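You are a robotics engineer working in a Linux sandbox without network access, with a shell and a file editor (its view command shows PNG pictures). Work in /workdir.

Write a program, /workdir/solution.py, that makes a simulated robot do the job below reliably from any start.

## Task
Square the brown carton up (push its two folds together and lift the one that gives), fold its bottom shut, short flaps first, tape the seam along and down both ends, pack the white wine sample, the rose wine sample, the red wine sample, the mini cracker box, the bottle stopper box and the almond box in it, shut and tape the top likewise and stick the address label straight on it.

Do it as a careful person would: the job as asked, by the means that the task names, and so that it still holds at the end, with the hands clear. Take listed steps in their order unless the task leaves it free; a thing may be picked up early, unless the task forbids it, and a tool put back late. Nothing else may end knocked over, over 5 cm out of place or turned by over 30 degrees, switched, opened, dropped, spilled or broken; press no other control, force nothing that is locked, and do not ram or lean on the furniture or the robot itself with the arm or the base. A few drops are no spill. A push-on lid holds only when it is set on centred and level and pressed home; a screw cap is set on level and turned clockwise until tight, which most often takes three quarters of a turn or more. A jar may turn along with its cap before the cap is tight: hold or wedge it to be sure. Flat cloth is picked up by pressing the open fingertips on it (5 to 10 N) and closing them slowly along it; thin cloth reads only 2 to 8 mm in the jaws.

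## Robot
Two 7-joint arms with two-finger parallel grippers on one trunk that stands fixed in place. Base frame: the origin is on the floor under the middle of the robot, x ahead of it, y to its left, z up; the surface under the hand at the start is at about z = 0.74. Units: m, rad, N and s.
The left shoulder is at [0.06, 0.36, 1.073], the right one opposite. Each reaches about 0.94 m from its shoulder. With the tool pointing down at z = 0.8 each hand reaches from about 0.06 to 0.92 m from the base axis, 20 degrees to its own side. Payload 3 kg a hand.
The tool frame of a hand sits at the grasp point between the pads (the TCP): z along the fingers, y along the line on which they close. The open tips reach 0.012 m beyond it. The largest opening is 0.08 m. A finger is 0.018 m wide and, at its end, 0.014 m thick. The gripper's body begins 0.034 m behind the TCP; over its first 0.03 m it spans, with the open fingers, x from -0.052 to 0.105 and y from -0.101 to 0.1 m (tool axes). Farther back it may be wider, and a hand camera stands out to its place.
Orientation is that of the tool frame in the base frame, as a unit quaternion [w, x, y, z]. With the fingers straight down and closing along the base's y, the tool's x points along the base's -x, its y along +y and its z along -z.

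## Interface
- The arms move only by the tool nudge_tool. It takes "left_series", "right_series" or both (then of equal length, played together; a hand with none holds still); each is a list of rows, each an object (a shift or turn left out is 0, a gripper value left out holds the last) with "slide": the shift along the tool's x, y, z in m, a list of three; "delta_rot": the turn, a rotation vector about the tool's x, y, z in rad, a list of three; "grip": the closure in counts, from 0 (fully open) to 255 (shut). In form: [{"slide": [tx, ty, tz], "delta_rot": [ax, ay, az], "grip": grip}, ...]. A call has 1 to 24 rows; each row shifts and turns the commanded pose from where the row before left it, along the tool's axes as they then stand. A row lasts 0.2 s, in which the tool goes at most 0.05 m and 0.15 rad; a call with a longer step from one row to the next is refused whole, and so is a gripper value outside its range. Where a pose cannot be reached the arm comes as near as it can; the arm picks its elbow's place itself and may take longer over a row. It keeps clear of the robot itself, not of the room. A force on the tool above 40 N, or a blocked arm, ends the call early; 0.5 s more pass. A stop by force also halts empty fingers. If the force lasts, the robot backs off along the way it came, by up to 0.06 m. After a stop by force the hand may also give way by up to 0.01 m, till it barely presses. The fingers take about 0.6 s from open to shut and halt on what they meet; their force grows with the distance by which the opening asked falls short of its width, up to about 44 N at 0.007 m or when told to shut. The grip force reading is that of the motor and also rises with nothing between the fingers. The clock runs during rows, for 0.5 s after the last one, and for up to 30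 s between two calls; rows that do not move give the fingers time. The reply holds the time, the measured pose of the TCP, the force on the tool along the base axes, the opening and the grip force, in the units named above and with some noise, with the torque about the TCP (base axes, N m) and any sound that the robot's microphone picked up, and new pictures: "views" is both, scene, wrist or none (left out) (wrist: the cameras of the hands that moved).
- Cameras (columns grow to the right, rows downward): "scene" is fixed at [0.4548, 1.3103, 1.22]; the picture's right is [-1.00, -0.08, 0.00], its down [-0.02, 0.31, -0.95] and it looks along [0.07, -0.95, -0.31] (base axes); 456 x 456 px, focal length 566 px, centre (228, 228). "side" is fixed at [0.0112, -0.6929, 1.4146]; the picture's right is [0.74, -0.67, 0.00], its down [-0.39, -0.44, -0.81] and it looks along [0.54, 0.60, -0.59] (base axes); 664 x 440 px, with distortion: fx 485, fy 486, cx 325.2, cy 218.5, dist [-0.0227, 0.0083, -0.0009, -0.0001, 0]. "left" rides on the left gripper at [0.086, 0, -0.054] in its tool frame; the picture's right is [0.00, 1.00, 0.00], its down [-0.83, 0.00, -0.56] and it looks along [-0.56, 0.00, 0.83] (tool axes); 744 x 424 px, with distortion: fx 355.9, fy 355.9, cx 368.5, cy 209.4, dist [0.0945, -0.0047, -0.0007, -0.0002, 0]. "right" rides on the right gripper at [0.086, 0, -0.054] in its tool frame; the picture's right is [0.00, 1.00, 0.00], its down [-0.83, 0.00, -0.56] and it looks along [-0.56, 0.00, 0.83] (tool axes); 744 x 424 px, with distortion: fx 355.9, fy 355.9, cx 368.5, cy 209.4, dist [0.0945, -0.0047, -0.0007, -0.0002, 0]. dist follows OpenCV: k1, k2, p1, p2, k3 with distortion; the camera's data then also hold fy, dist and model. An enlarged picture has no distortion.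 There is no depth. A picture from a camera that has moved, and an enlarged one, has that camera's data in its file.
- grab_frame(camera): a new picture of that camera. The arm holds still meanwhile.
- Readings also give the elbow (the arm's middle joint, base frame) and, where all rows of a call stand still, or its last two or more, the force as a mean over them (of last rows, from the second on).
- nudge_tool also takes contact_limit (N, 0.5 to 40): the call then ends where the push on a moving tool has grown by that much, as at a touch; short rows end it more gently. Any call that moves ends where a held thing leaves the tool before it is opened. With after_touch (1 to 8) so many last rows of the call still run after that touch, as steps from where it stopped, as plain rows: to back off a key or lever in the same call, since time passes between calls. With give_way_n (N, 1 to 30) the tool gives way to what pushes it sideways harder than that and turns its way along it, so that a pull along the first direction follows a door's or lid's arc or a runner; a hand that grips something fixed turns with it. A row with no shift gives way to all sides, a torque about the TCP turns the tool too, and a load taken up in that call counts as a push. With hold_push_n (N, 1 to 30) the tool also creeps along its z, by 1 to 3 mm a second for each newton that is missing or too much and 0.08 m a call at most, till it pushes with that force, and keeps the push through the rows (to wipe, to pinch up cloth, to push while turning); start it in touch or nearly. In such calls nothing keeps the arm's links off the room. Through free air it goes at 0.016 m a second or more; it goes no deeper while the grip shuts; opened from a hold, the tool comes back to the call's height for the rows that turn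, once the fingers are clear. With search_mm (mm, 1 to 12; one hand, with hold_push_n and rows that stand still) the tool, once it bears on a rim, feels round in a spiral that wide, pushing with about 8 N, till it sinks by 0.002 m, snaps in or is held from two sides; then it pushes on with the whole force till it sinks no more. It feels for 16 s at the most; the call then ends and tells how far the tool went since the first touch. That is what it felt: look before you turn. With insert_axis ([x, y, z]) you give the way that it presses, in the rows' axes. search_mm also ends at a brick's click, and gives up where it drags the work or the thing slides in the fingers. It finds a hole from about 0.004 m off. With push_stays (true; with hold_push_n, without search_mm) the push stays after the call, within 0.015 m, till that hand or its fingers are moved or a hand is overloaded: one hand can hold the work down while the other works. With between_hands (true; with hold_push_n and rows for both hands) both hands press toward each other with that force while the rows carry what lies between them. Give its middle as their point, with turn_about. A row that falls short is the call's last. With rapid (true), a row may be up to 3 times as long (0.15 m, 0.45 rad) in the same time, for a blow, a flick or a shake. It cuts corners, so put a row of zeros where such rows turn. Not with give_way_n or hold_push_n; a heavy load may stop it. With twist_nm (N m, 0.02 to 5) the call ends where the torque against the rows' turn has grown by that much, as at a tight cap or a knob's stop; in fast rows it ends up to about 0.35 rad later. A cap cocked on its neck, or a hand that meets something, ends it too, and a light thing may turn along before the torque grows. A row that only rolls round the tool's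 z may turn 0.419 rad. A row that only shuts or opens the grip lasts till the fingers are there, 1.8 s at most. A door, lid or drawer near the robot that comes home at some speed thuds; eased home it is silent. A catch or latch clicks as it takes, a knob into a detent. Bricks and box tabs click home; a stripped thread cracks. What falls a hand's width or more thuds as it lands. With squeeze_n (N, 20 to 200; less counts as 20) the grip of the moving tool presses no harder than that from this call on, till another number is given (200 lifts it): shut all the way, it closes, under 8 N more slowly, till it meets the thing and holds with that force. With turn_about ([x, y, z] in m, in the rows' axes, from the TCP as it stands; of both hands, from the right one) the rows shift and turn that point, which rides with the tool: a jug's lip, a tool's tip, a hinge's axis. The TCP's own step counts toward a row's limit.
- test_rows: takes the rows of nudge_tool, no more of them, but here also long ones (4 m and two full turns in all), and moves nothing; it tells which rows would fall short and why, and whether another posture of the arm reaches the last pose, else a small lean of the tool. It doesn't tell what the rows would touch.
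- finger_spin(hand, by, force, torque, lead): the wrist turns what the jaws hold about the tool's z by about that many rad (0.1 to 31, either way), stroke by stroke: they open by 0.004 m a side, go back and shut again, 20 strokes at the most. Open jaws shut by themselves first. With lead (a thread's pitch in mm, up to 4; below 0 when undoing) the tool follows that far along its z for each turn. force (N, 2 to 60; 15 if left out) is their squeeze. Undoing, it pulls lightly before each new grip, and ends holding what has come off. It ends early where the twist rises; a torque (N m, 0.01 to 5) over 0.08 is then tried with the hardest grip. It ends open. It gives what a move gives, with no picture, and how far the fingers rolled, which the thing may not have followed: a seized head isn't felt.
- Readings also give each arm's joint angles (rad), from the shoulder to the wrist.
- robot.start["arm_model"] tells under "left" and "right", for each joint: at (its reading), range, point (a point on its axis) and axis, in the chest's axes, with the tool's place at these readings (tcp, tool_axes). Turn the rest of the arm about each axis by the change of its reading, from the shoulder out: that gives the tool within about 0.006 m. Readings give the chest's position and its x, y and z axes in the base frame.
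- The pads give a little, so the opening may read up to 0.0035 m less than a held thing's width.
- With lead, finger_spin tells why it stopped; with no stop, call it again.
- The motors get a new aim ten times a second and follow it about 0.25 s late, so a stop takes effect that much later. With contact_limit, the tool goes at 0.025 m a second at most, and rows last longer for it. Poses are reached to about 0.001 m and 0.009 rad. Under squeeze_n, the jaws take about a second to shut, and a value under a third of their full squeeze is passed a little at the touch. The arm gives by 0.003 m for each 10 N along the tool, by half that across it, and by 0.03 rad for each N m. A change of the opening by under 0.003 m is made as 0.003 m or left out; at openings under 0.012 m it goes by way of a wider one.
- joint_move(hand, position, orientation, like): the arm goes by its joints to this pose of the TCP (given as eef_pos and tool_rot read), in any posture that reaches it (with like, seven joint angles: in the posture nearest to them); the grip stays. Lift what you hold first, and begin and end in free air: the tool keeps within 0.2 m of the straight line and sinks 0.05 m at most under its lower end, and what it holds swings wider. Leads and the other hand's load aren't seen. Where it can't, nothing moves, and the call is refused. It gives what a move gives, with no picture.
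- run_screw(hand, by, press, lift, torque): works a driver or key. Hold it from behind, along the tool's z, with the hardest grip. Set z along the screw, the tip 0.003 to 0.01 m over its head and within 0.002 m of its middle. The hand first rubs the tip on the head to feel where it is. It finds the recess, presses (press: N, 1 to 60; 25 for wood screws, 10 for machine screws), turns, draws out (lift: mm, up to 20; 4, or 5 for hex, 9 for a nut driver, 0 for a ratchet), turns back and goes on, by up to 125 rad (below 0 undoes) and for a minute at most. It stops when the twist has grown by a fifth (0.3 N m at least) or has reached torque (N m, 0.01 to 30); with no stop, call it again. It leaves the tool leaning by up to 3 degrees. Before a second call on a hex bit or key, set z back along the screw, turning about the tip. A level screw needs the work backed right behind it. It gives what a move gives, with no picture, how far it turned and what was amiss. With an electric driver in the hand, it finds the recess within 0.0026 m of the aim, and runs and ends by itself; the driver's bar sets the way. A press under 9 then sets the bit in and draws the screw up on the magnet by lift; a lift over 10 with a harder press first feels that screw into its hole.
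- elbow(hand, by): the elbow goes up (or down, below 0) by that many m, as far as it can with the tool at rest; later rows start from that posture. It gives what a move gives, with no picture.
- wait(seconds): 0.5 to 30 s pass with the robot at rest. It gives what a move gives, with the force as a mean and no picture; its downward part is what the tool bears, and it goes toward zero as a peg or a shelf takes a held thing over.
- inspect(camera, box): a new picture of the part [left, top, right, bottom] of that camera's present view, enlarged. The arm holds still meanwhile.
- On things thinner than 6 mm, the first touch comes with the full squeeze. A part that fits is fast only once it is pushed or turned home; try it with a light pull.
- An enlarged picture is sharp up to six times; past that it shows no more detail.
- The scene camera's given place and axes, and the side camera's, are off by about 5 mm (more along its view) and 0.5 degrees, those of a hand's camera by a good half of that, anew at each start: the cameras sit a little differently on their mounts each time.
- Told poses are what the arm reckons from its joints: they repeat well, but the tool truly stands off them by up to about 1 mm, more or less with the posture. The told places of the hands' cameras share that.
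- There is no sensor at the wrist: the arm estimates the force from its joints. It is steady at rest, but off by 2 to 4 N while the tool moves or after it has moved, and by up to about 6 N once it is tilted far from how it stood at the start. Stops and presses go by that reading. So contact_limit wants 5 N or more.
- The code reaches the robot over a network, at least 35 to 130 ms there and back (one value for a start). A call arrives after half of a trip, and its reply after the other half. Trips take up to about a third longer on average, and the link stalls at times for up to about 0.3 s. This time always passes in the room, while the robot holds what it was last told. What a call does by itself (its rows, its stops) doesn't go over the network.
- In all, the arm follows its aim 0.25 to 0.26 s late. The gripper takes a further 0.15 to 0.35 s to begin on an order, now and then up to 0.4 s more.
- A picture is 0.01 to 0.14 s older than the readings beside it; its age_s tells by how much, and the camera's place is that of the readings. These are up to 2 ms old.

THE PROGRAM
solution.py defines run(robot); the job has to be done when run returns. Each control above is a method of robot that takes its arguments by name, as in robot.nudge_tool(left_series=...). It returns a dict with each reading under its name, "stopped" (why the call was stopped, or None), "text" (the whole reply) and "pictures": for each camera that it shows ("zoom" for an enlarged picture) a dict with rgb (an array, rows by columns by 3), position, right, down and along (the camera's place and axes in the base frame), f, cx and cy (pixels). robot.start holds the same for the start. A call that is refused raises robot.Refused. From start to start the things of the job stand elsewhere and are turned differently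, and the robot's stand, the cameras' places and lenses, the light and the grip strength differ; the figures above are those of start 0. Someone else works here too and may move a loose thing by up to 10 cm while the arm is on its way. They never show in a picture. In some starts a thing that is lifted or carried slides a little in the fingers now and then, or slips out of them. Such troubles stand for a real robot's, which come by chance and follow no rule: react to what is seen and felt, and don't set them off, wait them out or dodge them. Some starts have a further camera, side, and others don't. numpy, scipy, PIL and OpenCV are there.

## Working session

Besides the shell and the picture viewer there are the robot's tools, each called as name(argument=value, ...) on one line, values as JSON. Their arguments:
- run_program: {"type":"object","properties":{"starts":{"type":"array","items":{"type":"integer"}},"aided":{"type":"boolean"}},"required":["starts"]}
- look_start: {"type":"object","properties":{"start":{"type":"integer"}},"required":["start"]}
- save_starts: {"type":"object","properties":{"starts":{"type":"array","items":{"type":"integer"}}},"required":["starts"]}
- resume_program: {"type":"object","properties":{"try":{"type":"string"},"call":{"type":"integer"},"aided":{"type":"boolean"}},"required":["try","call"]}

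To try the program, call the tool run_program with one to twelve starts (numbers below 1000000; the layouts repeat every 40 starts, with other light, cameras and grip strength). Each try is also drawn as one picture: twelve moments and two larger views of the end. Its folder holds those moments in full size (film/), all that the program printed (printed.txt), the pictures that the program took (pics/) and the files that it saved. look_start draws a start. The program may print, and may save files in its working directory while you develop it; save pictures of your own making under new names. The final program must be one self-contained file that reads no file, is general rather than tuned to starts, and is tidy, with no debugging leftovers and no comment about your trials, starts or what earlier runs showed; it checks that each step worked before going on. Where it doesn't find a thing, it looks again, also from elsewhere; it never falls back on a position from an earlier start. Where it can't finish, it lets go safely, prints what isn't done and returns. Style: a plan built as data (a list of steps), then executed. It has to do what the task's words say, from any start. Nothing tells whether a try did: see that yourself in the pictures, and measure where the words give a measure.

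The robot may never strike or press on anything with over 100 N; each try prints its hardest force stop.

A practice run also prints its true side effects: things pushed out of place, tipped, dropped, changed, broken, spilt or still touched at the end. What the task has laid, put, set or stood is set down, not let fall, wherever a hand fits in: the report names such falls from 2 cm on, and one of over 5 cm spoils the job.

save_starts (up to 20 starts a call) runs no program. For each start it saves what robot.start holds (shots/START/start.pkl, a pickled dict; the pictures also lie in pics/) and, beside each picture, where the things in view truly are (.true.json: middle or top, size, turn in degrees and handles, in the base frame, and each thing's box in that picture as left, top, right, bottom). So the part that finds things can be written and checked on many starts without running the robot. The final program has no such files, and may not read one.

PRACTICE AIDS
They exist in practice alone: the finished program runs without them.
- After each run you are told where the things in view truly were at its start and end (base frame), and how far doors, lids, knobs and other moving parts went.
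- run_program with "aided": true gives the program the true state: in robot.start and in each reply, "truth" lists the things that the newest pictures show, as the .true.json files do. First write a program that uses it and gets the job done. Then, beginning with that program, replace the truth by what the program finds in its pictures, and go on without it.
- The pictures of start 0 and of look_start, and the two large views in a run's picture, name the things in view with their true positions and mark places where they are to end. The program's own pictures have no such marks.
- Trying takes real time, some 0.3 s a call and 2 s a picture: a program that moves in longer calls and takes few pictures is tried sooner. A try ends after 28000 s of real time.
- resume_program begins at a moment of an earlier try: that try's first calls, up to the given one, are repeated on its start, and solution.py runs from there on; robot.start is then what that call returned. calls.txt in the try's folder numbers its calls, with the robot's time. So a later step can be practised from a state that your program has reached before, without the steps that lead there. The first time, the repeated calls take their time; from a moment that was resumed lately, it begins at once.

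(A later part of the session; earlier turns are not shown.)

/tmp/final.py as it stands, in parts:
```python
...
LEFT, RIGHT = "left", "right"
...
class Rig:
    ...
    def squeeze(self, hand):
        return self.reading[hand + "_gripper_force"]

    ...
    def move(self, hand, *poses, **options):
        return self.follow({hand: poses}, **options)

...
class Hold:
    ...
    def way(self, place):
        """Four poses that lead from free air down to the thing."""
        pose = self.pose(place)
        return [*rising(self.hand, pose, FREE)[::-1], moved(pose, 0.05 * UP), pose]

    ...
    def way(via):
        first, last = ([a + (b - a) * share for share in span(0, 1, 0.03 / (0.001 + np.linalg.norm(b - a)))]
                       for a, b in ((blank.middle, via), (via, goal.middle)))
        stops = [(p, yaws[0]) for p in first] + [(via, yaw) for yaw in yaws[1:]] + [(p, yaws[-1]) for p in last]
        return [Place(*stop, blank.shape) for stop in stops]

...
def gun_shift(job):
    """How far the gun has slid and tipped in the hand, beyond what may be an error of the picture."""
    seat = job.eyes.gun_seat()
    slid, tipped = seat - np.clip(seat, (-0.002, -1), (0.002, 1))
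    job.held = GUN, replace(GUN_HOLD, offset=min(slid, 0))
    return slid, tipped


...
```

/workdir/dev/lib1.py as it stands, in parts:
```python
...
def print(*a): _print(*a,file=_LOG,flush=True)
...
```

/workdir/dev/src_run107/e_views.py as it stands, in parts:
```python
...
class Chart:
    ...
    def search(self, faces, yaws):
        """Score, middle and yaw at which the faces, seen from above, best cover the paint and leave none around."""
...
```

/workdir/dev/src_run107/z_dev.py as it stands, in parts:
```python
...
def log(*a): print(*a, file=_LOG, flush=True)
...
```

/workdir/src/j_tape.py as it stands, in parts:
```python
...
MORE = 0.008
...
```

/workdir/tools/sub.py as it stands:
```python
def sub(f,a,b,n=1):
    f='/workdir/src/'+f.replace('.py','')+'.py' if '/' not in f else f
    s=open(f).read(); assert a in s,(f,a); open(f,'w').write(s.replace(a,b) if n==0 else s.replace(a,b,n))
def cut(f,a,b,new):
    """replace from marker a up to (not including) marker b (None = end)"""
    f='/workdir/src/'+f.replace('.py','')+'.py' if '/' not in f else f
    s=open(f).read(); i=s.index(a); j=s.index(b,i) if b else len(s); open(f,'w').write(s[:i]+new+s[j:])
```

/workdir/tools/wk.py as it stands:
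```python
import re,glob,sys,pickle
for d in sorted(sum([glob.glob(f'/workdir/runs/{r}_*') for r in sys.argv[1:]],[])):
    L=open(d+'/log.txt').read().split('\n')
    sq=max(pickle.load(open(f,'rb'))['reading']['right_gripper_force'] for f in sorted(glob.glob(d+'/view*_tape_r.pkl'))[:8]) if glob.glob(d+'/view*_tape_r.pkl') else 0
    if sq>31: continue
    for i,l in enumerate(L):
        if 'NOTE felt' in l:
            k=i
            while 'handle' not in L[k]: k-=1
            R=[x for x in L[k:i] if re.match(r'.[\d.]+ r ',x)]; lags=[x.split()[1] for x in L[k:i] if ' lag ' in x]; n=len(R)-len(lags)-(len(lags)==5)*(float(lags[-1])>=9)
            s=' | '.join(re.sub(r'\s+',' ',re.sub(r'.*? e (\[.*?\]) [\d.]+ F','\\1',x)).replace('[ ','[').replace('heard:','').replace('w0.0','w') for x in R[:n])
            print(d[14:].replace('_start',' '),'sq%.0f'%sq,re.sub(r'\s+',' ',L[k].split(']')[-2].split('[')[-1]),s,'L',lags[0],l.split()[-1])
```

```bash
cd /workdir && cat > tools/hs.py <<'E'
import re,glob,sys
for d in sorted(sum([glob.glob(f'/workdir/runs/{r}_*') for r in sys.argv[1:]],[])):
    G=[];g=[]
    for l in open(d+'/log.txt'):
        if m:=re.search(r'handle (\S+) \[(.*?)\] (\S+) \[(.*)\]',l):
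            v=m[2].split(); t=[float(x) for x in m[4].split()]
            if 'far' not in l: g.append((float(m[1]),float(v[3]),float(m[3]),t[0],t[2]))
        elif 'NOTE felt' in l: g.append('ROLL')
        elif 'carton [' in l and g: G.append(g); g=[]
    for g in G:
        pre=g[:g.index('ROLL')] if 'ROLL' in g else g
        if any(x[4]>=3 or x[2]<.75 or abs(x[1])>3 or abs(x[0]-x[3])>2.5 for x in pre): print(d[14:].replace('_start',' '),*['s%.0f(%.0f) t%.0f(%.0f) m%.2f |'%(x[0],x[3],x[1],x[4]*1.4,x[2]) for x in pre],'ROLL'*('ROLL' in g))
E
python3 tools/hs.py 100 102 105 106 107 108
```

```text
100 10 s1(-2) t-1(-1) m0.87 | s0(-1) t0(-1) m0.87 | ROLL
100 10 s1(-2) t1(-1) m0.90 | s0(-2) t1(-1) m0.88 | ROLL
100 12 s0(1) t1(-1) m0.63 | s1(1) t0(-0) m0.69 | ROLL
100 12 s0(1) t1(0) m0.66 | s0(1) t1(-0) m1.00 | ROLL
100 13 s2(-1) t-1(1) m0.90 | s3(-1) t-1(1) m0.84 | ROLL
100 5 s1(0) t-0(-1) m0.90 | s3(0) t-1(1) m0.91 | ROLL
100 6 s1(0) t4(6) m0.86 | s2(1) t4(7) m0.85 | ROLL
102 100 s-1(0) t4(3) m0.89 | s-0(0) t4(4) m0.91 | s-0(-0) t3(3) m0.90 | ROLL
102 80 s-1(2) t2(-1) m0.91 | s-0(2) t2(-1) m0.93 | ROLL
102 88 s2(4) t11(11) m0.58 | s4(4) t8(11) m0.79 | s4(-0) t-2(-0) m0.90 | ROLL
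102 88 s8(4) t2(11) m0.47 | s3(4) t10(10) m0.61 | s2(0) t-0(1) m0.92 | ROLL
102 88 s2(4) t10(11) m0.41 | s1(4) t10(8) m0.64 | s-0(1) t1(-0) m0.90 | ROLL
102 88 s1(3) t12(13) m0.64 | s2(2) t9(11) m0.71 | s1(-1) t-0(1) m0.87 | ROLL
102 94 s-0(0) t4(3) m0.90 | s1(1) t3(4) m0.91 | ROLL
102 95 s1(1) t-0(-1) m0.69 | s0(0) t0(1) m0.95 | ROLL
102 95 s-1(-0) t-0(-1) m0.65 | s-1(0) t0(-3) m0.66 | ROLL
102 97 s2(-1) t-0(1) m0.86 | s2(-1) t-0(0) m0.89 | ROLL
105 109 s-0(1) t0(-0) m0.91 | s-1(2) t2(0) m0.94 | ROLL
105 109 s-2(0) t1(-1) m0.91 | s-2(1) t1(-1) m0.89 | ROLL
105 3 s-1(2) t1(-1) m0.92 | s-0(1) t1(-1) m0.89 | ROLL
105 88 s7(4) t3(11) m0.52 | s2(3) t9(8) m0.71 | s2(-0) t0(0) m0.89 | ROLL
105 88 s5(3) t5(11) m0.48 | s-0(2) t11(10) m0.60 | s-0(0) t1(-0) m0.88 | ROLL
106 141 s3(0) t-1(1) m0.82 | s2(-0) t-0(0) m0.89 | ROLL
106 181 s2(-0) t-0(1) m0.91 | s4(0) t-1(1) m0.88 | ROLL
106 181 s2(-1) t-1(0) m0.83 | s3(-0) t-1(0) m0.88 | ROLL
107 120 s5(2) t4(13) m0.39 | s0(2) t10(10) m0.74 | s-1(-1) t1(-0) m0.93 | ROLL
107 120 s2(3) t9(11) m0.41 | s0(3) t11(10) m0.77 | s-0(-1) t1(-0) m0.92 | ROLL
107 124 s6(2) t3(13) m0.32 | s2(1) t7(11) m0.57 | s-0(-2) t-0(0) m0.63 | ROLL
107 124 s2(2) t7(11) m0.62 | s-3(1) t14(11) m0.60 | s-0(-1) t-0(1) m0.68 | ROLL
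107 124 s6(3) t3(11) m0.25 | s2(1) t8(10) m0.44 | s2(-1) t-1(1) m0.89 | ROLL
107 124 s2(3) t8(11) m0.51 | s4(2) t5(11) m0.52 | s1(-2) t0(1) m0.93 | ROLL
107 124 s6(2) t3(11) m0.27 | s2(1) t8(10) m0.56 | s-0(-1) t1(0) m0.60 | ROLL
107 145 s2(-0) t-0(-1) m0.84 | s2(-1) t0(-1) m0.93 | ROLL
108 124 s-0(2) t9(11) m0.65 | s4(2) t6(11) m0.43 | s0(-2) t-0(1) m0.99 | ROLL
108 124 s2(2) t7(8) m0.60 | s4(3) t6(10) m0.53 | s-0(-1) t1(0) m0.93 | ROLL
108 124 s2(3) t8(11) m0.68 | s2(2) t8(10) m0.58 | s0(-0) t0(0) m0.95 | ROLL
108 124 s1(3) t11(11) m0.70 | s6(2) t4(11) m0.54 | ROLL
```

```bash
cd /workdir && ls && cat src/j_tape.py
```

```text
data
dev
pics
runs
shots
solution.py
src
start0
tools
view


# ---------------------------------------------------------------- taping
# The right hand holds the gun upright from the side and draws it from the far end toward the robot.

WALL, START, DOWN, STEEP = CORNER + ROLLER_RADIUS, 0.042, 0.046, 78
MORE = 0.008
NOSE = IN_HAND @ (ROLLER - GRIP)
LEAVING = (-WALL - 0.025, -DOWN, 38), (-WALL - 0.035, -0.035, 35, 0.15)
GUN_BALLS = np.array([(*IN_HAND @ (vec(x, y, 0.029) - GRIP), radius) for x, y, radius in
                      ((0.036, 0.009, 0.058), (0.125, -0.036, 0.036), (-0.14, -0.018, 0.02))])
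HANGING_BALLS = np.array([(0, 0, 0.17, 0.07), (0, 0, 0.26, 0.05)])


def roller_pose(box, along, up, lean, aside=0.0):
    """The hand's pose with the roller's middle at a place of the box, the handle leaning toward the robot."""
    rotation = aimed(box.across, UP * cos(lean) - box.along * sin(lean))
    return box.at(along, -aside, up) - rotation @ NOSE, rotation


def ready_pose(box):
    """The gun upright beside the box, its roller low over the table."""
    return roller_pose(box, 0, TABLE + 0.08 - box.middle[2], 20, 0.16)


def passing_pose(box, along, aside):
    """The gun upright at a place beside the box, its roller level with the walls."""
    return roller_pose(box, along, min(-0.035, TABLE + 0.1 - box.middle[2]), 0, aside)


def coming_way(box):
    """The gun's way, low over the table, from beside the box to behind its far end."""
    return [ready_pose(box), *(passing_pose(box, WALL + 0.025, aside) for aside in (0.15, 0.015))]


def taping_stage(box):
    stops = (WALL, -START, -5), (WALL, 0.002, -5), (0.03, 0.01, 8), (-CORNER, 0.01, 48), (-WALL, -DOWN, STEEP), *LEAVING
    way = coming_way(box) + [roller_pose(box, *stop) for stop in stops]
    return Stage([(RIGHT, 0.022, way + way[:1])], [carried(GUN_BALLS, *way[1:])])


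def taping_slack(box):
    """How far the right arm is from its full stretch behind the box, and the gun's butt from the left arm before it."""
    return min(0.785 - stretch(RIGHT, wrist(roller_pose(box, WALL + 0.018, -START, -5))), stretch(LEFT, box.at(-0.42)) - 0.135)


def gun_fits(job, gun, gap):
    """Whether the gun has room to lie at a place. Its handle may overhang the table."""
    body = gun.outer(grid((-0.04, 0.15), (-0.06, 0.06), 0))
    return covered(body, job.eyes.places["table"], -gap).all() and room(place_balls(gun), job.eyes.others(GUN)) > gap


def turning_way(gun, hold, flat):
    """Three ways: they lift an upturned gun till it hangs, spin it and take it along, and lay it on its underside."""
    def arc(foot, advance, angle):
        return foot + (1 - cos(angle)) * advance + (TABLE + 0.31 - foot[2]) * sin(angle) * UP

    p, rotation = hold.pose(gun)
    last = flat.outer(gun.shape.grip * (1, -1, 1)) + 0.003 * UP, aimed(-UP, -hold.end * flat.along)
    laying = [(arc(last[0], 0.2 * flat.along, a), turn(flat.across, -0.42 * a) @ last[1]) for a in range(90, -1, -10)]
    advance = np.clip((laying[0][0] - p) @ gun.along, 0.1, 0.2) * gun.along
    lifting = [(arc(p, advance, a), rotation) for a in range(0, 91, 15)]
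    tops = np.linspace(lifting[-1][0], laying[0][0], 4)
    return lifting, [(top, pose[1]) for top, pose in zip(tops, hold.onward(gun, last))], laying


def turning_ways(job, gun):
    """Holds, places and ways for turning an upturned gun over, the nearest places first."""
    others = job.eyes.others(GUN)
    holds = [hold for hold in PLAIN_HOLDS if hold.suits(job.rig, gun, others)]
    flats = [Place(gun.at(*p[:2]), gun.yaw + p[2], FLAT_GUN) for p in grid(*[np.linspace(-0.2, 0.2, 11)] * 2, range(0, 360, 30))]
    flats.sort(key=lambda flat: math.dist(flat.at(0.065), gun.at(0.065)) + 0.001 * abs(wrap(flat.yaw)))
    for flat, hold in product(flats, holds):
        if all(0.38 < stretch(hold.hand, flat.at(along)) < 0.76 for along in (-0.135, 0.065)) and gun_fits(job, flat, 0.01):
            lifting, hanging, laying = turning_way(gun, hold, flat)
            way = lifting + hanging + laying
            balls = np.vstack([hand_balls(0.05, *way), carried(HANGING_BALLS, *hanging[1:])])
            if abs(hold.twist(way[-1])) < 150 and room(balls, others) > 0.001 and job.rig.comfort(hold.hand, way) > 0.1:
                yield hold, flat, way


def turn_gun(job):
    """Turns an upturned gun over by the handle's end, which pivots between the pads. Tells whether there was room."""
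    rig = job.rig
    for hold, flat, way in turning_ways(job, job.eyes.places[GUN]):
        log('    NOTE turn', hold.hand, flat.middle[:2], '%.0f' % flat.yaw)  # dev
        if take(job, GUN, [hold], way[-1]):
            rig.move(hold.hand, *way[1:], pace=0.012, swing=0.1, pressing=True)
            job.eyes.places[GUN], job.held = flat, None
            rig.grip({hold.hand: OPEN})
            rig.shift(hold.hand, -0.06 * way[-1][1][:, 2], pace=0.005)
            job.eyes.locate(GUN)
        return True
    return False


def gun_suits(job, gun, *more):
    """Whether the right hand can take the gun from a place to the box, among the things on the table and some more."""
    return GUN_HOLD.suits(job.rig, gun, [*job.eyes.others(GUN), *more], ready_pose(job.spot))


def put_gun_away(job, coming):
    """Sees to it that the gun lies flat where it is easy to take, and out of the way of a coming stage."""
    busy = busy_room(coming(job))
    for _ in range(9):
        gun = job.eyes.places[GUN]
        if gun.shape is FLAT_GUN and room(busy, [gun]) > 0.002 and gun_suits(job, gun, job.spot):
            return
        if not (gun.shape is FLAT_GUN and move_thing(job, GUN, busy) or gun.shape is UPTURNED_GUN and turn_gun(job)
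                or drag_thing(job, GUN)):
            job.eyes.locate(GUN)
            break
    raise Trouble("the tape gun cannot be got at")


def press_flaps_shut(rig, box):
    shut = box.at(-0.02, 0, TIP - 0.004), aimed(-UP, -box.along)
    rig.grip({LEFT: OPEN})
    rig.swing(LEFT, moved(shut, 0.13 * UP + 0.12 * box.across), moved(shut, 0.1 * UP), shut)
    rig.move(LEFT, moved(shut, 0.1 * UP), moved(shut, 0.05 * UP))
    rig.move(LEFT, shut, pace=0.005, pressing=True)


def steady_box(rig, box):
    """Takes the left hand off the seam, and has it hold the box by its left flap."""
    rotation = leaning(box.across, 40, box.across)
    steady = box.at(-0.02, 0.055, 0.003) - TIP * rotation[:, 2], rotation
    rig.shift(LEFT, 0.04 * UP, pace=0.01)
    rig.shift(LEFT, 0.03 * UP + 0.05 * box.across - 0.03 * box.along)
    rig.move(LEFT, moved(steady, 0.04 * UP + 0.02 * box.across - 0.03 * box.along), moved(steady, 0.015 * UP))
    rig.move(LEFT, steady, pace=0.002, pressing=True)


def gun_shift(job):
    """How far the gun has slid and tipped in the hand, beyond what may be an error of the picture."""
    seat = job.eyes.gun_seat()
    slid, tipped = seat - np.clip(seat, (-0.002, -1), (0.002, 1))
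    job.held = GUN, replace(GUN_HOLD, offset=min(slid, 0))
    return slid, tipped


def straighten_gun(rig, box):
    """From behind the box, lays the gun's plate against the box's side, which turns it back between the pads."""
    (_, corner, behind), beside = coming_way(box), passing_pose(box, 0.075, 0.16)
    rig.move(RIGHT, corner, beside, pace=0.028)
    rig.move(RIGHT, passing_pose(box, 0.075, WIDTH / 2 + ROLLER[2] + 0.003), pace=0.004)
    rig.move(RIGHT, beside, corner, behind, pace=0.028)


def roller_lag(rig, width):
    """How far the roller is held off from its aim: the arm gives, and the handle prises the fingers wider apart."""
    now, sent = (p + rotation @ NOSE for p, rotation in (rig.pose(RIGHT), rig.aim[RIGHT]))
    return math.dist(now, sent) + 8 * max(0, rig.width(RIGHT) - width - 0.0003)


def roll_tape(job, slid, tipped):
    """Rolls the tape up the far end, along the seam and down the near end, and cuts it there."""
    rig, box, width = job.rig, replace(job.box), job.rig.width(RIGHT)
    give = np.interp(rig.squeeze(RIGHT), [24, 36], [0.003, 0])  # a weak grip yields, so the hand presses farther

    def at(along, up, lean):
        p, rotation = roller_pose(box, along, up, lean)
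        return p - slid * rotation[:, 0], rotation @ turn(ACROSS, -tipped)

    def round_corner(stops, outward, pace):
        """Eases off while the roller is caught, and takes the box to reach that much farther."""
        rig.move(RIGHT, *(at(*stop) for stop in stops), pace=pace, pressing=True)
        for _ in range(5):
            log('    lag %.1f' % (1000 * roller_lag(rig, width)))  # dev
            if roller_lag(rig, width) < 0.009:
                return
            box.middle = box.middle + outward
            rig.move(RIGHT, at(*stops[-1]), pressing=True)

    for more in np.interp(rig.squeeze(RIGHT), [21, 24], [MORE, 0]), 0.01, 0.015:
        presses = -0.018, -0.01, -0.004, 0, 0.004, *span(0.004, 0.007 + give + more, 0.008)
        rig.move(RIGHT, *(at(WALL - press, -START, -5) for press in presses), pace=0.028, pressing=True)
        if rig.heard("rip"):  # the tape's end has stuck
            break
    round_corner([(WALL - 0.005 - 2 * give - more, 0.004 - START, -5), (WALL - 0.005 - 3 * give - more, -0.01, -5),
                  *((CORNER + (0.007 - more) * cos(a) - 3 * give, 0.002 + 0.01 * sin(a), min(7, a / 5))
                    for a in range(0, 91, 15)),
                  (0.108, 0.011, 4)], 0.0015 * UP, 0.004)
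    rig.move(RIGHT, at(0.095, 0.0105, 0), pace=0.004, pressing=True)
    box.middle = job.box.middle
    slid += at(0.095, 0.0135, 0)[0][2] - rig.pose(RIGHT)[0][2]  # the roller rests on the flaps, so the hand's height tells
    log('    NOTE felt %.1f' % (1000 * slid))  # dev
    steady_box(rig, box)
    rig.move(RIGHT, *(at(s, 0.01, np.interp(s, [-CORNER, 0.03, 0.095], [48, 8, 0])) for s in span(0.095, -CORNER, 0.01)),
             pace=0.02, pressing=True)
    round_corner([*((-CORNER - 0.012 * sin(a), 0.002 + 0.009 * cos(a), 48 + a / 3) for a in span(0, 90, 15)),
                  (-WALL + 0.003, -0.005, STEEP)], -0.003 * box.along, 0.008)
    press = 0.005 + give
    rig.move(RIGHT, at(-WALL + press - 0.001, -0.004, STEEP), at(-WALL + press, 2 * give - DOWN, STEEP), pace=0.004, pressing=True)
    log('    NOTE wall %.0f w%.1f' % (1000 * roller_lag(rig, width), give / 0.003))  # dev
    job.rolled = True
    for first, last in ((STEEP, 37), (37, 31)):
        rig.move(RIGHT, *(at(-WALL + np.interp(a, [43, STEEP], [0.003 + 3 * give, press]), give - DOWN, a)
                          for a in span(first, last, 2)), pace=0.008, pressing=True)
        if rig.heard("snap"):
            break
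    rig.move(RIGHT, at(-WALL - 0.008, -DOWN, 37), *(roller_pose(box, *stop) for stop in LEAVING),
             *low_way(job, [roller_pose(box, *LEAVING[1]), ready_pose(job.box)])[::2], pace=0.028)


def fetch_gun(job):
    """Brings the gun upright beside the box, while the left hand holds the flaps shut."""
    rig, ready = job.rig, ready_pose(job.box)
    if not take(job, GUN, [GUN_HOLD], ready):
        raise Trouble("the tape gun does not lie ready")
    press_flaps_shut(rig, job.box)
    carry(job, *GUN_HOLD.onward(job.eyes.places[GUN], ready))
    rig.call("elbow", hand=RIGHT, by=1.29 - rig.reading["right_elbow"][2])  # under a lower elbow the wrist flips


def use_gun(job):
    """Takes the gun round the box's far end and along the seam, unless it has slid in the hand, and back beside the box."""
    rig, way = job.rig, [job.rig.aim[RIGHT], *coming_way(job.box)[1:]]
    if gun_shift(job)[0] < -0.03:
        return
    rig.move(RIGHT, *way[1:], pace=0.028)
    slid, tipped = gun_shift(job)
    if tipped > 3:
        straighten_gun(rig, job.box)
        slid, tipped = gun_shift(job)
    if abs(slid) < 0.004 and abs(tipped) < 15:
        roll_tape(job, slid, tipped)
    else:
        rig.move(RIGHT, *(moved(pose, 0.02 * UP) for pose in way[::-1]), pace=0.028)
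    gun_shift(job)


def is_taped(job):
    job.eyes.box(HANDS, CREASED, SHUT)
    return job.rolled and job.eyes.tape()


def tape_seam(job, coming):
    """Tapes the box's upper seam, and lays the gun clear of a coming stage."""
    if is_taped(job):
        return
    put_gun_away(job, lambda job: taping_stage(job.box))
    centre_box(job)
    fetch_gun(job)
    use_gun(job)
    put_at(job, gun_parking(job, busy_room(coming(job))) or job.eyes.places[GUN])
    job.rig.shift(LEFT, 0.02 * UP + 0.01 * job.box.across, 0.12 * UP + 0.15 * job.box.across)
    job.rig.move(LEFT, watch_pose(LEFT, job.box))
    if not is_taped(job):
        raise Trouble("the tape has a gap" if job.rolled else "the tape gun has slid in the hand")
    tape_pictures(job.box)  # dev
```

```bash
cd /workdir && cat tools/final.py && cat src/x_plan.py src/y_run.py
```

```text
"""final.py [OUT]: the final program, without the dev lines; reports unused names and long lines"""
import sys,glob,re,ast,builtins
out=sys.argv[1] if len(sys.argv)>1 else '/workdir/solution.py'
src=''.join(open(f).read() for f in sorted(glob.glob('/workdir/src/[a-y]_*.py')))
src=''.join(l for l in src.splitlines(True) if not l.rstrip().endswith('# dev'))
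src=re.sub(r'\n+(# -{20})',r'\n\n\n\1',src); src=re.sub(r'\n{4,}','\n\n\n',src)
tree=ast.parse(src); open(out,'w').write(src)
words=re.findall(r'[A-Za-z_]\w*',re.sub(r'""".*?"""|#[^\n]*','',src,flags=re.S))
defs=set(); loads=set()
for n in ast.walk(tree):
    if isinstance(n,(ast.FunctionDef,ast.ClassDef)): defs.add(n.name)
    elif isinstance(n,ast.Name): (loads if isinstance(n.ctx,ast.Load) else defs).add(n.id)
    elif isinstance(n,ast.arg): defs.add(n.arg)
    elif isinstance(n,ast.alias): defs.add(n.asname or n.name)
    elif isinstance(n,ast.ExceptHandler) and n.name: defs.add(n.name)
print('undefined',sorted(loads-defs-set(dir(builtins))))
print('unused',sorted(d for d in defs if words.count(d)<2 and d not in('run','_')))
for f in ast.walk(tree):
    if isinstance(f,ast.FunctionDef):
        st={n.id for n in ast.walk(f) if isinstance(n,ast.Name) and isinstance(n.ctx,ast.Store)}|{a.arg for a in f.args.args}
        ld={n.id for n in ast.walk(f) if isinstance(n,ast.Name) and isinstance(n.ctx,ast.Load)}
        if u:=st-ld-{'_','self'}: print('unused in',f.name,u)
L=src.split('\n'); print(len(L),'lines;',sum(len(l)>120 for l in L),'over 120; longest',max(map(len,L)))


# ---------------------------------------------------------------- the plan

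class Job:
    """The robot and what is known of the work so far."""

    def __init__(self, robot):
        self.rig = Rig(robot)
        self.eyes = Eyes(self.rig)
        self.flat = self.spot = self.tube = self.gun_home = self.held = self.pinch = None
        self.squeezed = self.on_end = self.rolled = False
        self.creased, self.dragged = set(), []

    @property
    def box(self):
        return self.eyes.places["carton"]

    def crowding(self, balls):
        """What it costs to take up some room: little for an item in the way, more for the gun, most for what must stay."""
        weights = {"leaflet": 3, "label": 3, GUN: 0.3, "table": 0, "carton": 0}
        return sum(weight * (gap < 0.008) * (1 + 10 * (0.008 - gap)) for name, place in self.eyes.places.items()
                   if (weight := weights.get(name, 0.015)) for gap in [room(balls, [place])])


def look_round(job):
    missing = job.eyes.learn(job.eyes.survey())
    for name, place in job.eyes.places.items(): compare(name, place, 0.003)  # dev
    for name in missing:
        job.eyes.locate(name)
    job.gun_home = job.eyes.places[GUN]


def put_back(job):
    """Sets down what a hand holds where it was taken; if the arm sticks on the way, it goes round by its joints."""
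    rig, (name, hold) = job.rig, job.held
    try:
        if rig.aim[hold.hand][1][2, 0] > 0.5:
            carry(job, ready_pose(job.spot))
        put_at(job, job.eyes.places[name])
    except Trouble:
        if rig.holds(hold.hand):
            rig.rise(hold.hand, FREE)
            rig.swing(hold.hand, *hold.way(job.eyes.places[name]))
        raise


def clear_hands(job):
    """Takes the hands off the work and rests them. What they hold is put back, what they lost is looked for."""
    rig, (name, hold) = job.rig, job.held or (None, None)
    empty = [hand for hand in HANDS if not (hold and hand == hold.hand and rig.holds(hand))]
    lost = hold and hold.hand in empty
    if lost:
        job.eyes.places[name] = replace(job.eyes.places[name], middle=at_height(rig.pose(hold.hand)[0], TABLE))
    with suppress(Trouble):
        rig.follow({hand: [moved(rig.pose(hand), -0.03 * rig.pose(hand)[1][:, 2])] for hand in empty}, pace=0.01)
    for hand in sorted(empty, key=lambda hand: -rig.pose(hand)[0][2]) * 2:  # one may have to wait for the other
        with suppress(Trouble):
            rig.rest(hand)
    for hand in empty:
        rig.swing(hand, REST[hand])
    if lost:
        with suppress(Unseen):
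            job.eyes.locate(name)
        job.held = None
    elif hold:
        put_back(job)
        rig.rest(*HANDS)


@dataclass(frozen=True)
class Step:
    """A step of the plan. Each looks at the state of the work first and checks its result, so it can be tried again."""
    name: str
    action: object
    arguments: tuple = ()
    attempts: int = 4
    needed: bool = True


PLAN = [
    Step("look round", look_round),
    Step("make room", make_room, attempts=7),
    Step("square the carton up", square_up, attempts=6),
    Step("stand the carton bottom up", stand_up),
    Step("fold the bottom shut", fold_flaps),
    Step("tape the bottom", tape_seam, (box_work,), attempts=10),
    Step("lay the tape gun aside", put_gun_away, (box_work,), attempts=6),
    Step("turn the box over", turn_over, attempts=2),
    *(Step(f"pack the {item.name}", pack, (item,)) for item in ITEMS),
    Step("fold the top shut", fold_flaps),
    Step("tape the top", tape_seam, (label_work,), attempts=10),
    Step("put the tape gun back", put_gun_away, (label_work,), needed=False),
    Step("stick the label on", stick_label),
    Step("press the label down", press_label, attempts=2),
    Step("take the hands clear", clear_hands),
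]


def carry_out(job, step):
    """Tells whether a step worked within its attempts."""
    mishaps = Trouble, job.rig.robot.Refused
    for _ in range(step.attempts):
        try:
            if job.held:
                clear_hands(job)
            step.action(job, *step.arguments)
            return True
        except mishaps as mishap:
            print(f"{step.name}: {mishap}")
            trouble(job)  # dev
            with suppress(*mishaps):
                clear_hands(job)
    return False


def run(robot):
    job, undone = Job(robot), list(PLAN)
    for step in PLAN:
        if carry_out(job, step):
            undone.remove(step)
        elif step.needed:
            break
    print("Not done: " + "; ".join(step.name for step in undone) if undone else "The parcel is packed, taped and labelled.")
```

```bash
cd /workdir && python3 tools/wk.py 100 102 105 106 107 2>&1 | cut -c1-200 | head -50; grep -n "def squeeze" -A4 src/*.py; grep -n "def gun_seat" -A28 src/f_eyes.py
```

```text
100 12 sq0  1. -1. -0. [1 -1 1] [5 0 -6] w22  rip | [-1 0 1] [0 0 -6] w22  rip, rip | [0 0 2] [-1 -2 0] w22  L 2.3 0.4
100 12 sq0  1. -0. -0. [2 -1 1] [5 1 -6] w22  rip | [1 0 0] [0 -1 -6] w22  rip, rip | [0 0 2] [0 -1 -1] w22  L 2.3 0.7
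100 2 sq30  2. -1. 0. [2 -1 1] [3 -5 -3] w22  rip | [0 0 1] [0 -5 -1] w22  rip, rip | [0 0 2] [-2 -6 2] w22  L 2.6 0.6
100 2 sq30  1. 0. -0. [3 -1 0] [4 -5 -3] w22  rip | [1 0 1] [-1 -5 0] w22  rip, rip, rip | [0 1 2] [-1 -4 6] w22  L 3.6 0.6
100 25 sq0  1. -0. -1. [3 -2 1] [10 -1 -5] w22  rip | [1 0 0] [3 -2 -6] w22  rip, rip | [1 0 2] [4 -2 0] w22  L 2.5 0.7
100 25 sq0  2. 0. -1. [2 -2 2] [9 -2 -5] w22  rip | [0 0 1] [4 -2 -5] w22  rip, rip | [0 -1 2] [4 -1 -1] w22  L 1.9 1.0
100 5 sq0 -1. -0. 1. [3 -1 1] [8 1 -5] w22  rip | [0 1 0] [4 0 -5] w22  rip, rip, rip | [0 1 3] [3 1 2] w22  L 3.8 -0.7
100 5 sq0  0. -1. 1. [2 -1 1] [8 4 -4] w22  rip | [0 1 1] [3 2 -4] w22  rip, rip, rip | [-1 1 4] [3 4 4] w22  L 5.1 -0.1
102 100 sq0 -0. -1. 2. [2 -2 0] [2 -5 -5] w22  rip | [1 0 -1] [-1 -4 -1] w22  rip, rip, rip | [0 0 4] [-1 -6 5] w22  L 3.9 -1.2
102 100 sq0 -1. -1. 1. [2 -1 1] [4 -4 -7] w22  rip | [0 0 1] [-2 -5 -5] w22  rip, rip, rip | [-1 1 4] [-2 -4 1] w22  L 5.2 -0.8
102 80 sq26  2. -1. -1. [3 -2 1] [7 1 -3] w22  rip | [0 1 1] [4 2 0] w22  rip, rip | [-1 1 3] [1 1 2] w22  L 4.7 -0.0
102 80 sq26  1. -1. -1. [2 -1 2] [8 -2 -4] w22  rip | [0 0 2] [4 0 0] w22  rip, rip | [0 0 3] [2 1 1] w22  L 3.3 -0.3
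102 81 sq22  1. -2. 1. [2 0 1] [6 0 -6] w23  rip | [0 1 1] [3 1 -5] w23  rip, rip, rip | [-1 2 4] [1 1 2] w22  L 4.8 -0.4
102 81 sq22  1. -0. 0. [1 -1 1] [4 1 -8] w22  rip | [1 0 1] [4 -1 -3] w23  rip, rip, rip | [0 0 4] [2 -1 2] w22  L 4.3 -0.1
102 84 sq30  1. -1. -0. [3 -1 0] [4 -2 -6] w22  rip | [1 -1 0] [3 -1 -3] w22  rip, rip, rip | [0 0 3] [0 -2 2] w22  L 3.6 -0.9
102 84 sq30 -0. -1. 1. [1 0 2] [4 -4 -5] w22  rip | [0 0 0] [3 -2 -4] w22  rip, rip, rip | [-1 1 4] [0 -2 2] w22  L 4.7 -1.1
102 87 sq25  2. -1. 0. [2 -2 2] [1 0 -6] w22  rip | [1 0 3] [-2 -1 -2] w22  rip, rip | [0 0 3] [-3 -1 -1] w22  L 2.8 0.4
102 87 sq25  2. -1. -0. [2 -1 1] [0 -1 -6] w22  rip | [0 0 2] [-1 -2 -3] w22  rip, rip | [0 0 2] [-3 -2 1] w22  L 2.7 0.4
102 88 sq21 -0. -1. -0. [1 0 1] [2 1 -4] w23  | [0 1 1] [0 2 -3] w23  rip | [1 1 2] [1 0 0] w23  L 12.5 -2.1
102 88 sq21  0. -1. 1. [2 0 0] [2 1 -6] w22  rip | [0 0 0] [0 1 -4] w22  | [-1 2 3] [-1 1 2] w22  rip L 3.6 -0.6
102 88 sq21  1. -1. -0. [2 -1 2] [2 2 -5] w22  | [1 0 0] [1 2 -3] w22  rip | [-1 1 4] [1 3 4] w22  L 4.2 -1.3
102 88 sq21 -1. -1. 1. [2 -1 1] [3 2 -5] w22  | [0 0 1] [1 2 -4] w23  rip, rip, rip | [1 -1 3] [2 2 0] w23  L 11.3 -2.1
102 94 sq0 -0. -0. -0. [1 0 2] [6 -2 -8] w22  rip | [0 1 2] [1 -2 -3] w22  rip, rip | [-1 1 4] [0 -1 0] w22  L 4.2 -1.0
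102 94 sq0  1. -1. 3. [2 0 2] [5 0 -6] w22  rip | [-1 1 2] [0 1 -5] w22  rip, rip, rip | [-2 2 4] [-1 2 0] w22  L 4.8 -0.7
105 104 sq28  1. -1. -1. [2 -1 2] [7 4 -3] w22  rip | [1 0 1] [4 4 0] w22  rip, rip, rip | [-1 1 3] [2 4 6] w22  L 4.1 -0.7
105 104 sq28  1. -1. -1. [2 -1 2] [6 4 0] w22  rip | [1 1 2] [1 2 0] w22  rip, rip, rip | [0 1 3] [2 2 5] w22  L 3.4 0.1
105 106 sq24  0. -1. -0. [2 -1 2] [3 2 -5] w23  rip | [0 0 1] [1 0 -3] w23  rip, rip, rip | [-1 0 3] [0 1 3] w22  L 4.0 -0.5
105 106 sq24  1. -0. 1. [2 0 1] [3 1 -3] w22  rip | [1 0 1] [1 1 -3] w23  rip, rip, rip | [0 0 4] [-1 1 5] w22  L 4.1 -0.7
105 3 sq21  1. -1. -1. [1 -1 1] [4 1 -3] w23  rip | [-1 0 2] [2 0 -1] w23  rip, rip, rip | [-1 0 3] [-1 -1 2] w22  L 3.1 0.1
105 3 sq21  2. -1. 1. [1 -1 1] [4 1 -3] w23  rip | [0 0 1] [2 1 -3] w22  rip, rip | [0 0 2] [0 2 -2] w22  L 2.6 1.2
105 88 sq21 -0. -1. 0. [1 -1 1] [2 2 -5] w22  | [1 -1 1] [2 1 -6] w24  rip | [-1 0 2] [0 0 -2] w23  | [0 -1 3] [3 0 0] w23  rip L 12.5 -4.4
105 88 sq21  0. -1. -0. [2 -1 1] [4 2 -6] w22  | [2 -2 0] [2 1 -5] w24  rip | [1 -1 1] [0 1 -3] w23  rip | [1 -1 2] [3 2 -2] w23  rip L 13.2 -4.1
105 98 sq26  2. -1. 0. [2 -1 1] [4 -1 -5] w22  rip | [1 0 2] [1 -1 -2] w22  rip, rip, rip | [0 0 3] [-1 -1 0] w22  L 3.2 0.1
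105 98 sq26 -0. -1. 0. [2 -1 1] [4 0 -5] w22  rip | [0 0 1] [3 0 -3] w22  rip, rip, rip | [-1 1 4] [-1 0 2] w22  L 4.7 -0.8
106 140 sq25  2. -1. 1. [2 -1 1] [9 0 -3] w22  rip | [0 0 1] [5 -3 -2] w22  rip, rip, rip | [-2 1 5] [4 -3 4] w22  L 5.4 -0.7
106 140 sq25  2. -1. 0. [2 -1 1] [8 -2 -2] w22  rip | [0 0 2] [6 -4 -2] w22  rip, rip, rip | [-1 1 4] [1 -3 3] w22  L 4.8 0.2
106 141 sq30  0. -1. 0. [2 -1 2] [7 0 -9] w22  rip | [0 0 1] [4 2 -8] w22  rip, rip, rip | [-2 1 4] [2 2 2] w22  L 4.7 -1.2
106 141 sq30 -0. -1. 0. [2 -2 1] [8 0 -8] w22  rip | [0 -1 1] [3 0 -6] w22  rip, rip, rip | [-1 0 4] [2 3 -1] w22  L 4.0 -0.6
106 147 sq30 -0. -0. -1. [2 -2 1] [8 4 -5] w22  rip | [0 0 2] [4 5 -2] w22  rip, rip, rip | [-1 0 3] [2 6 3] w22  L 3.8 -0.3
106 147 sq30  0. -1. -1. [2 -1 1] [8 5 -4] w22  rip | [1 -1 1] [3 8 -3] w22  rip, rip, rip | [0 0 3] [2 5 4] w22  L 3.7 -0.0
107 120 sq22 -1. -0. -0. [1 -1 1] [3 -5 -4] w22  rip | [0 0 1] [2 -2 0] w23  rip, rip | [0 0 4] [5 -1 1] w23  L 11.6 -2.9
107 120 sq22 -1. -0. -0. [2 0 1] [4 -3 -4] w22  | [1 -1 1] [3 -4 -4] w24  rip | [1 0 2] [2 -2 -2] w23  rip | [2 0 2] [4 -4 0] w23  L 12.2 -2.7
107 124 sq20 -2. -1. 0. [1 0 1] [2 -2 -4] w23  | [1 0 1] [2 -1 -2] w24  rip | [0 0 3] [1 -1 -2] w23  | [1 0 3] [1 -2 1] w23  snap, rip L 15.7 -6.7
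107 124 sq20 -1. -1. 1. [1 0 1] [2 0 -3] w23  | [1 0 1] [2 -1 -3] w24  rip | [0 0 2] [-1 -2 -2] w23  snap, rip | [1 0 3] [1 -1 1] w23  L 15.7 -5.8
107 124 sq20 -1. -1. 1. [2 0 1] [3 -1 -4] w23  | [2 -1 1] [2 -1 -2] w24  rip | [1 1 2] [0 -1 -3] w23  | [2 0 3] [1 -2 0] w23  snap, rip L 16.3 -6.1
107 124 sq20 -2. -1. 1. [1 0 1] [4 -1 -4] w23  rip | [0 1 1] [0 -1 -1] w23  rip | [1 0 1] [2 -1 1] w23  rip L 15.9 -4.1
107 124 sq20 -1. -0. 0. [1 -1 1] [3 0 -3] w23  | [1 -1 1] [2 -1 -3] w24  rip | [0 0 2] [0 -1 -2] w23  rip, rip | [1 -1 2] [1 -1 0] w23  L 15.6 -5.7
107 127 sq30 -4. -1. 0. [3 -2 1] [3 3 -4] w22  rip | [1 -1 2] [2 2 1] w22  rip, rip, rip | [3 -3 2] [6 1 2] w23  L 16.2 -5.5
107 127 sq30  1. -1. 0. [2 -1 1] [6 2 -4] w22  rip | [0 0 1] [1 1 -1] w22  rip, rip, rip | [-1 0 2] [-1 2 1] w22  L 3.3 0.4
107 129 sq0  1. -1. 2. [1 -1 2] [9 0 -3] w22  rip | [0 0 2] [4 0 0] w22  rip, rip, rip | [-2 0 3] [4 0 4] w22  L 5.3 -0.6
src/c_rig.py:35:    def squeeze(self, hand):
src/c_rig.py-36-        return self.reading[hand + "_gripper_force"]
src/c_rig.py-37-
src/c_rig.py-38-    def holds(self, hand):
src/c_rig.py-39-        return self.squeeze(hand) > 0.9 and self.width(hand) > 0.012
--
src/h_square.py:124:def squeeze_folds(rig, blank):
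src/h_square.py-125-    """Pushes the folds together and lifts the one that gives to 32 degrees. Tells where the wall under it is hinged."""
src/h_square.py-126-    x = blank.along
src/h_square.py-127-    if not rig.shift(RIGHT, -0.045 * x, pace=0.002, touch=8):
src/h_square.py-128-        raise Trouble("the folds were not met")
252:    def gun_seat(self):
253-        """How far the gun has slid in the right hand (along the tool's x), and how it is tipped between the pads."""
254-        (p, rotation), view = self.rig.pose(RIGHT), self.view(RIGHT)
255-
256-        def held(points, values=np.zeros(5)):
257-            turned = (points - GRIP) @ IN_HAND @ (turn(UP, values[4]) @ turn(ACROSS, values[3])).T
258-            return (turned + values[:3]) @ rotation.T + p
259-
260-        def beginning(paint, mark, shifts, tipped):
261-            """How far from a mark on the gun, toward its roller, a paint begins."""
262-            points = mark + grid(shifts, np.linspace(-0.004, 0.004, 5), 0)
263-            colours, _ = view.colours(held(points, vec(0, 0, 0, tipped, 0)).reshape(5, -1, 3))
264-            return shifts[np.argmin(np.cumsum(likeness(colours, paint).mean(0) - 0.5))]
265-
266-        view.clear[:] = 1
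267-        butt = beginning(RED, vec(-0.152, -0.018, 0.017), np.arange(0.04, 0.12, 0.001), 0)
268-        if butt > 0.045:
269-            log('    handle %.1f [0 0 0 0 far]' % (-1000 * butt), true_seat(p, rotation))  # dev
270-            return -butt, 0
271-        guess = Guess(RED, partial(held, block_faces(*HANDLE)), np.zeros(5), vec(0.02, 0.003, 0.001, 10, 2))
272-        fit([view], [guess], (0.005, 0.002, 0.001))
273-        slid = -beginning(AMBER, PLATE_EDGE, np.arange(-0.008, 0.018, 0.00025), guess.values[3])
274-        log('    handle %.1f' % (slid * 1000), np.round(guess.values * [1000, 1000, 1000, 1, 1], 1), '%.2f' % guess.match, true_seat(p, rotation))  # dev
275-        return slid, guess.values[3]
276-
277-    def tape(self):
278-        """Whether tape lies all along the seam and down both ends."""
279-        box, far = self.places["carton"], far_hand(self.places["carton"])
280-        across = (-0.055, -0.047, 0.047, 0.055, -0.01, -0.007, 0.007, 0.01)
```

```bash
cd /workdir && python3 - <<'E'
exec(open('tools/sub.py').read())
sub('j_tape',"MORE = 0.008\n","")
sub('j_tape',"[21, 24], [MORE, 0]","[21, 24], [0.008, 0]")
sub('j_tape',"""    if gun_shift(job)[0] < -0.03:
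        return
    rig.move(RIGHT, *way[1:], pace=0.028)
    slid, tipped = gun_shift(job)
    if tipped > 3:
""","""    slid, tipped_before = gun_shift(job)
    if slid < -0.03:
        return
    rig.move(RIGHT, *way[1:], pace=0.028)
    slid, tipped = gun_shift(job)
    if tipped > 3 or tipped_before > 6 or rig.squeeze(RIGHT) < 21.5:  # in a weak grip its own weight tips the gun
""")
E
python3 tools/hs.py 105 107 | cut -c1-170 | tail -60; python3 tools/final.py /tmp/final.py
```

```text
105 109 s-0(1) t0(-0) m0.91 | s-1(2) t2(0) m0.94 | ROLL
105 109 s-2(0) t1(-1) m0.91 | s-2(1) t1(-1) m0.89 | ROLL
105 3 s-1(2) t1(-1) m0.92 | s-0(1) t1(-1) m0.89 | ROLL
105 88 s7(4) t3(11) m0.52 | s2(3) t9(8) m0.71 | s2(-0) t0(0) m0.89 | ROLL
105 88 s5(3) t5(11) m0.48 | s-0(2) t11(10) m0.60 | s-0(0) t1(-0) m0.88 | ROLL
107 120 s5(2) t4(13) m0.39 | s0(2) t10(10) m0.74 | s-1(-1) t1(-0) m0.93 | ROLL
107 120 s2(3) t9(11) m0.41 | s0(3) t11(10) m0.77 | s-0(-1) t1(-0) m0.92 | ROLL
107 124 s6(2) t3(13) m0.32 | s2(1) t7(11) m0.57 | s-0(-2) t-0(0) m0.63 | ROLL
107 124 s2(2) t7(11) m0.62 | s-3(1) t14(11) m0.60 | s-0(-1) t-0(1) m0.68 | ROLL
107 124 s6(3) t3(11) m0.25 | s2(1) t8(10) m0.44 | s2(-1) t-1(1) m0.89 | ROLL
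107 124 s2(3) t8(11) m0.51 | s4(2) t5(11) m0.52 | s1(-2) t0(1) m0.93 | ROLL
107 124 s6(2) t3(11) m0.27 | s2(1) t8(10) m0.56 | s-0(-1) t1(0) m0.60 | ROLL
107 145 s2(-0) t-0(-1) m0.84 | s2(-1) t0(-1) m0.93 | ROLL
undefined []
unused []
unused in peel_label {'above'}
unused in swung {'comfort'}
2374 lines; 49 over 120; longest 142
```

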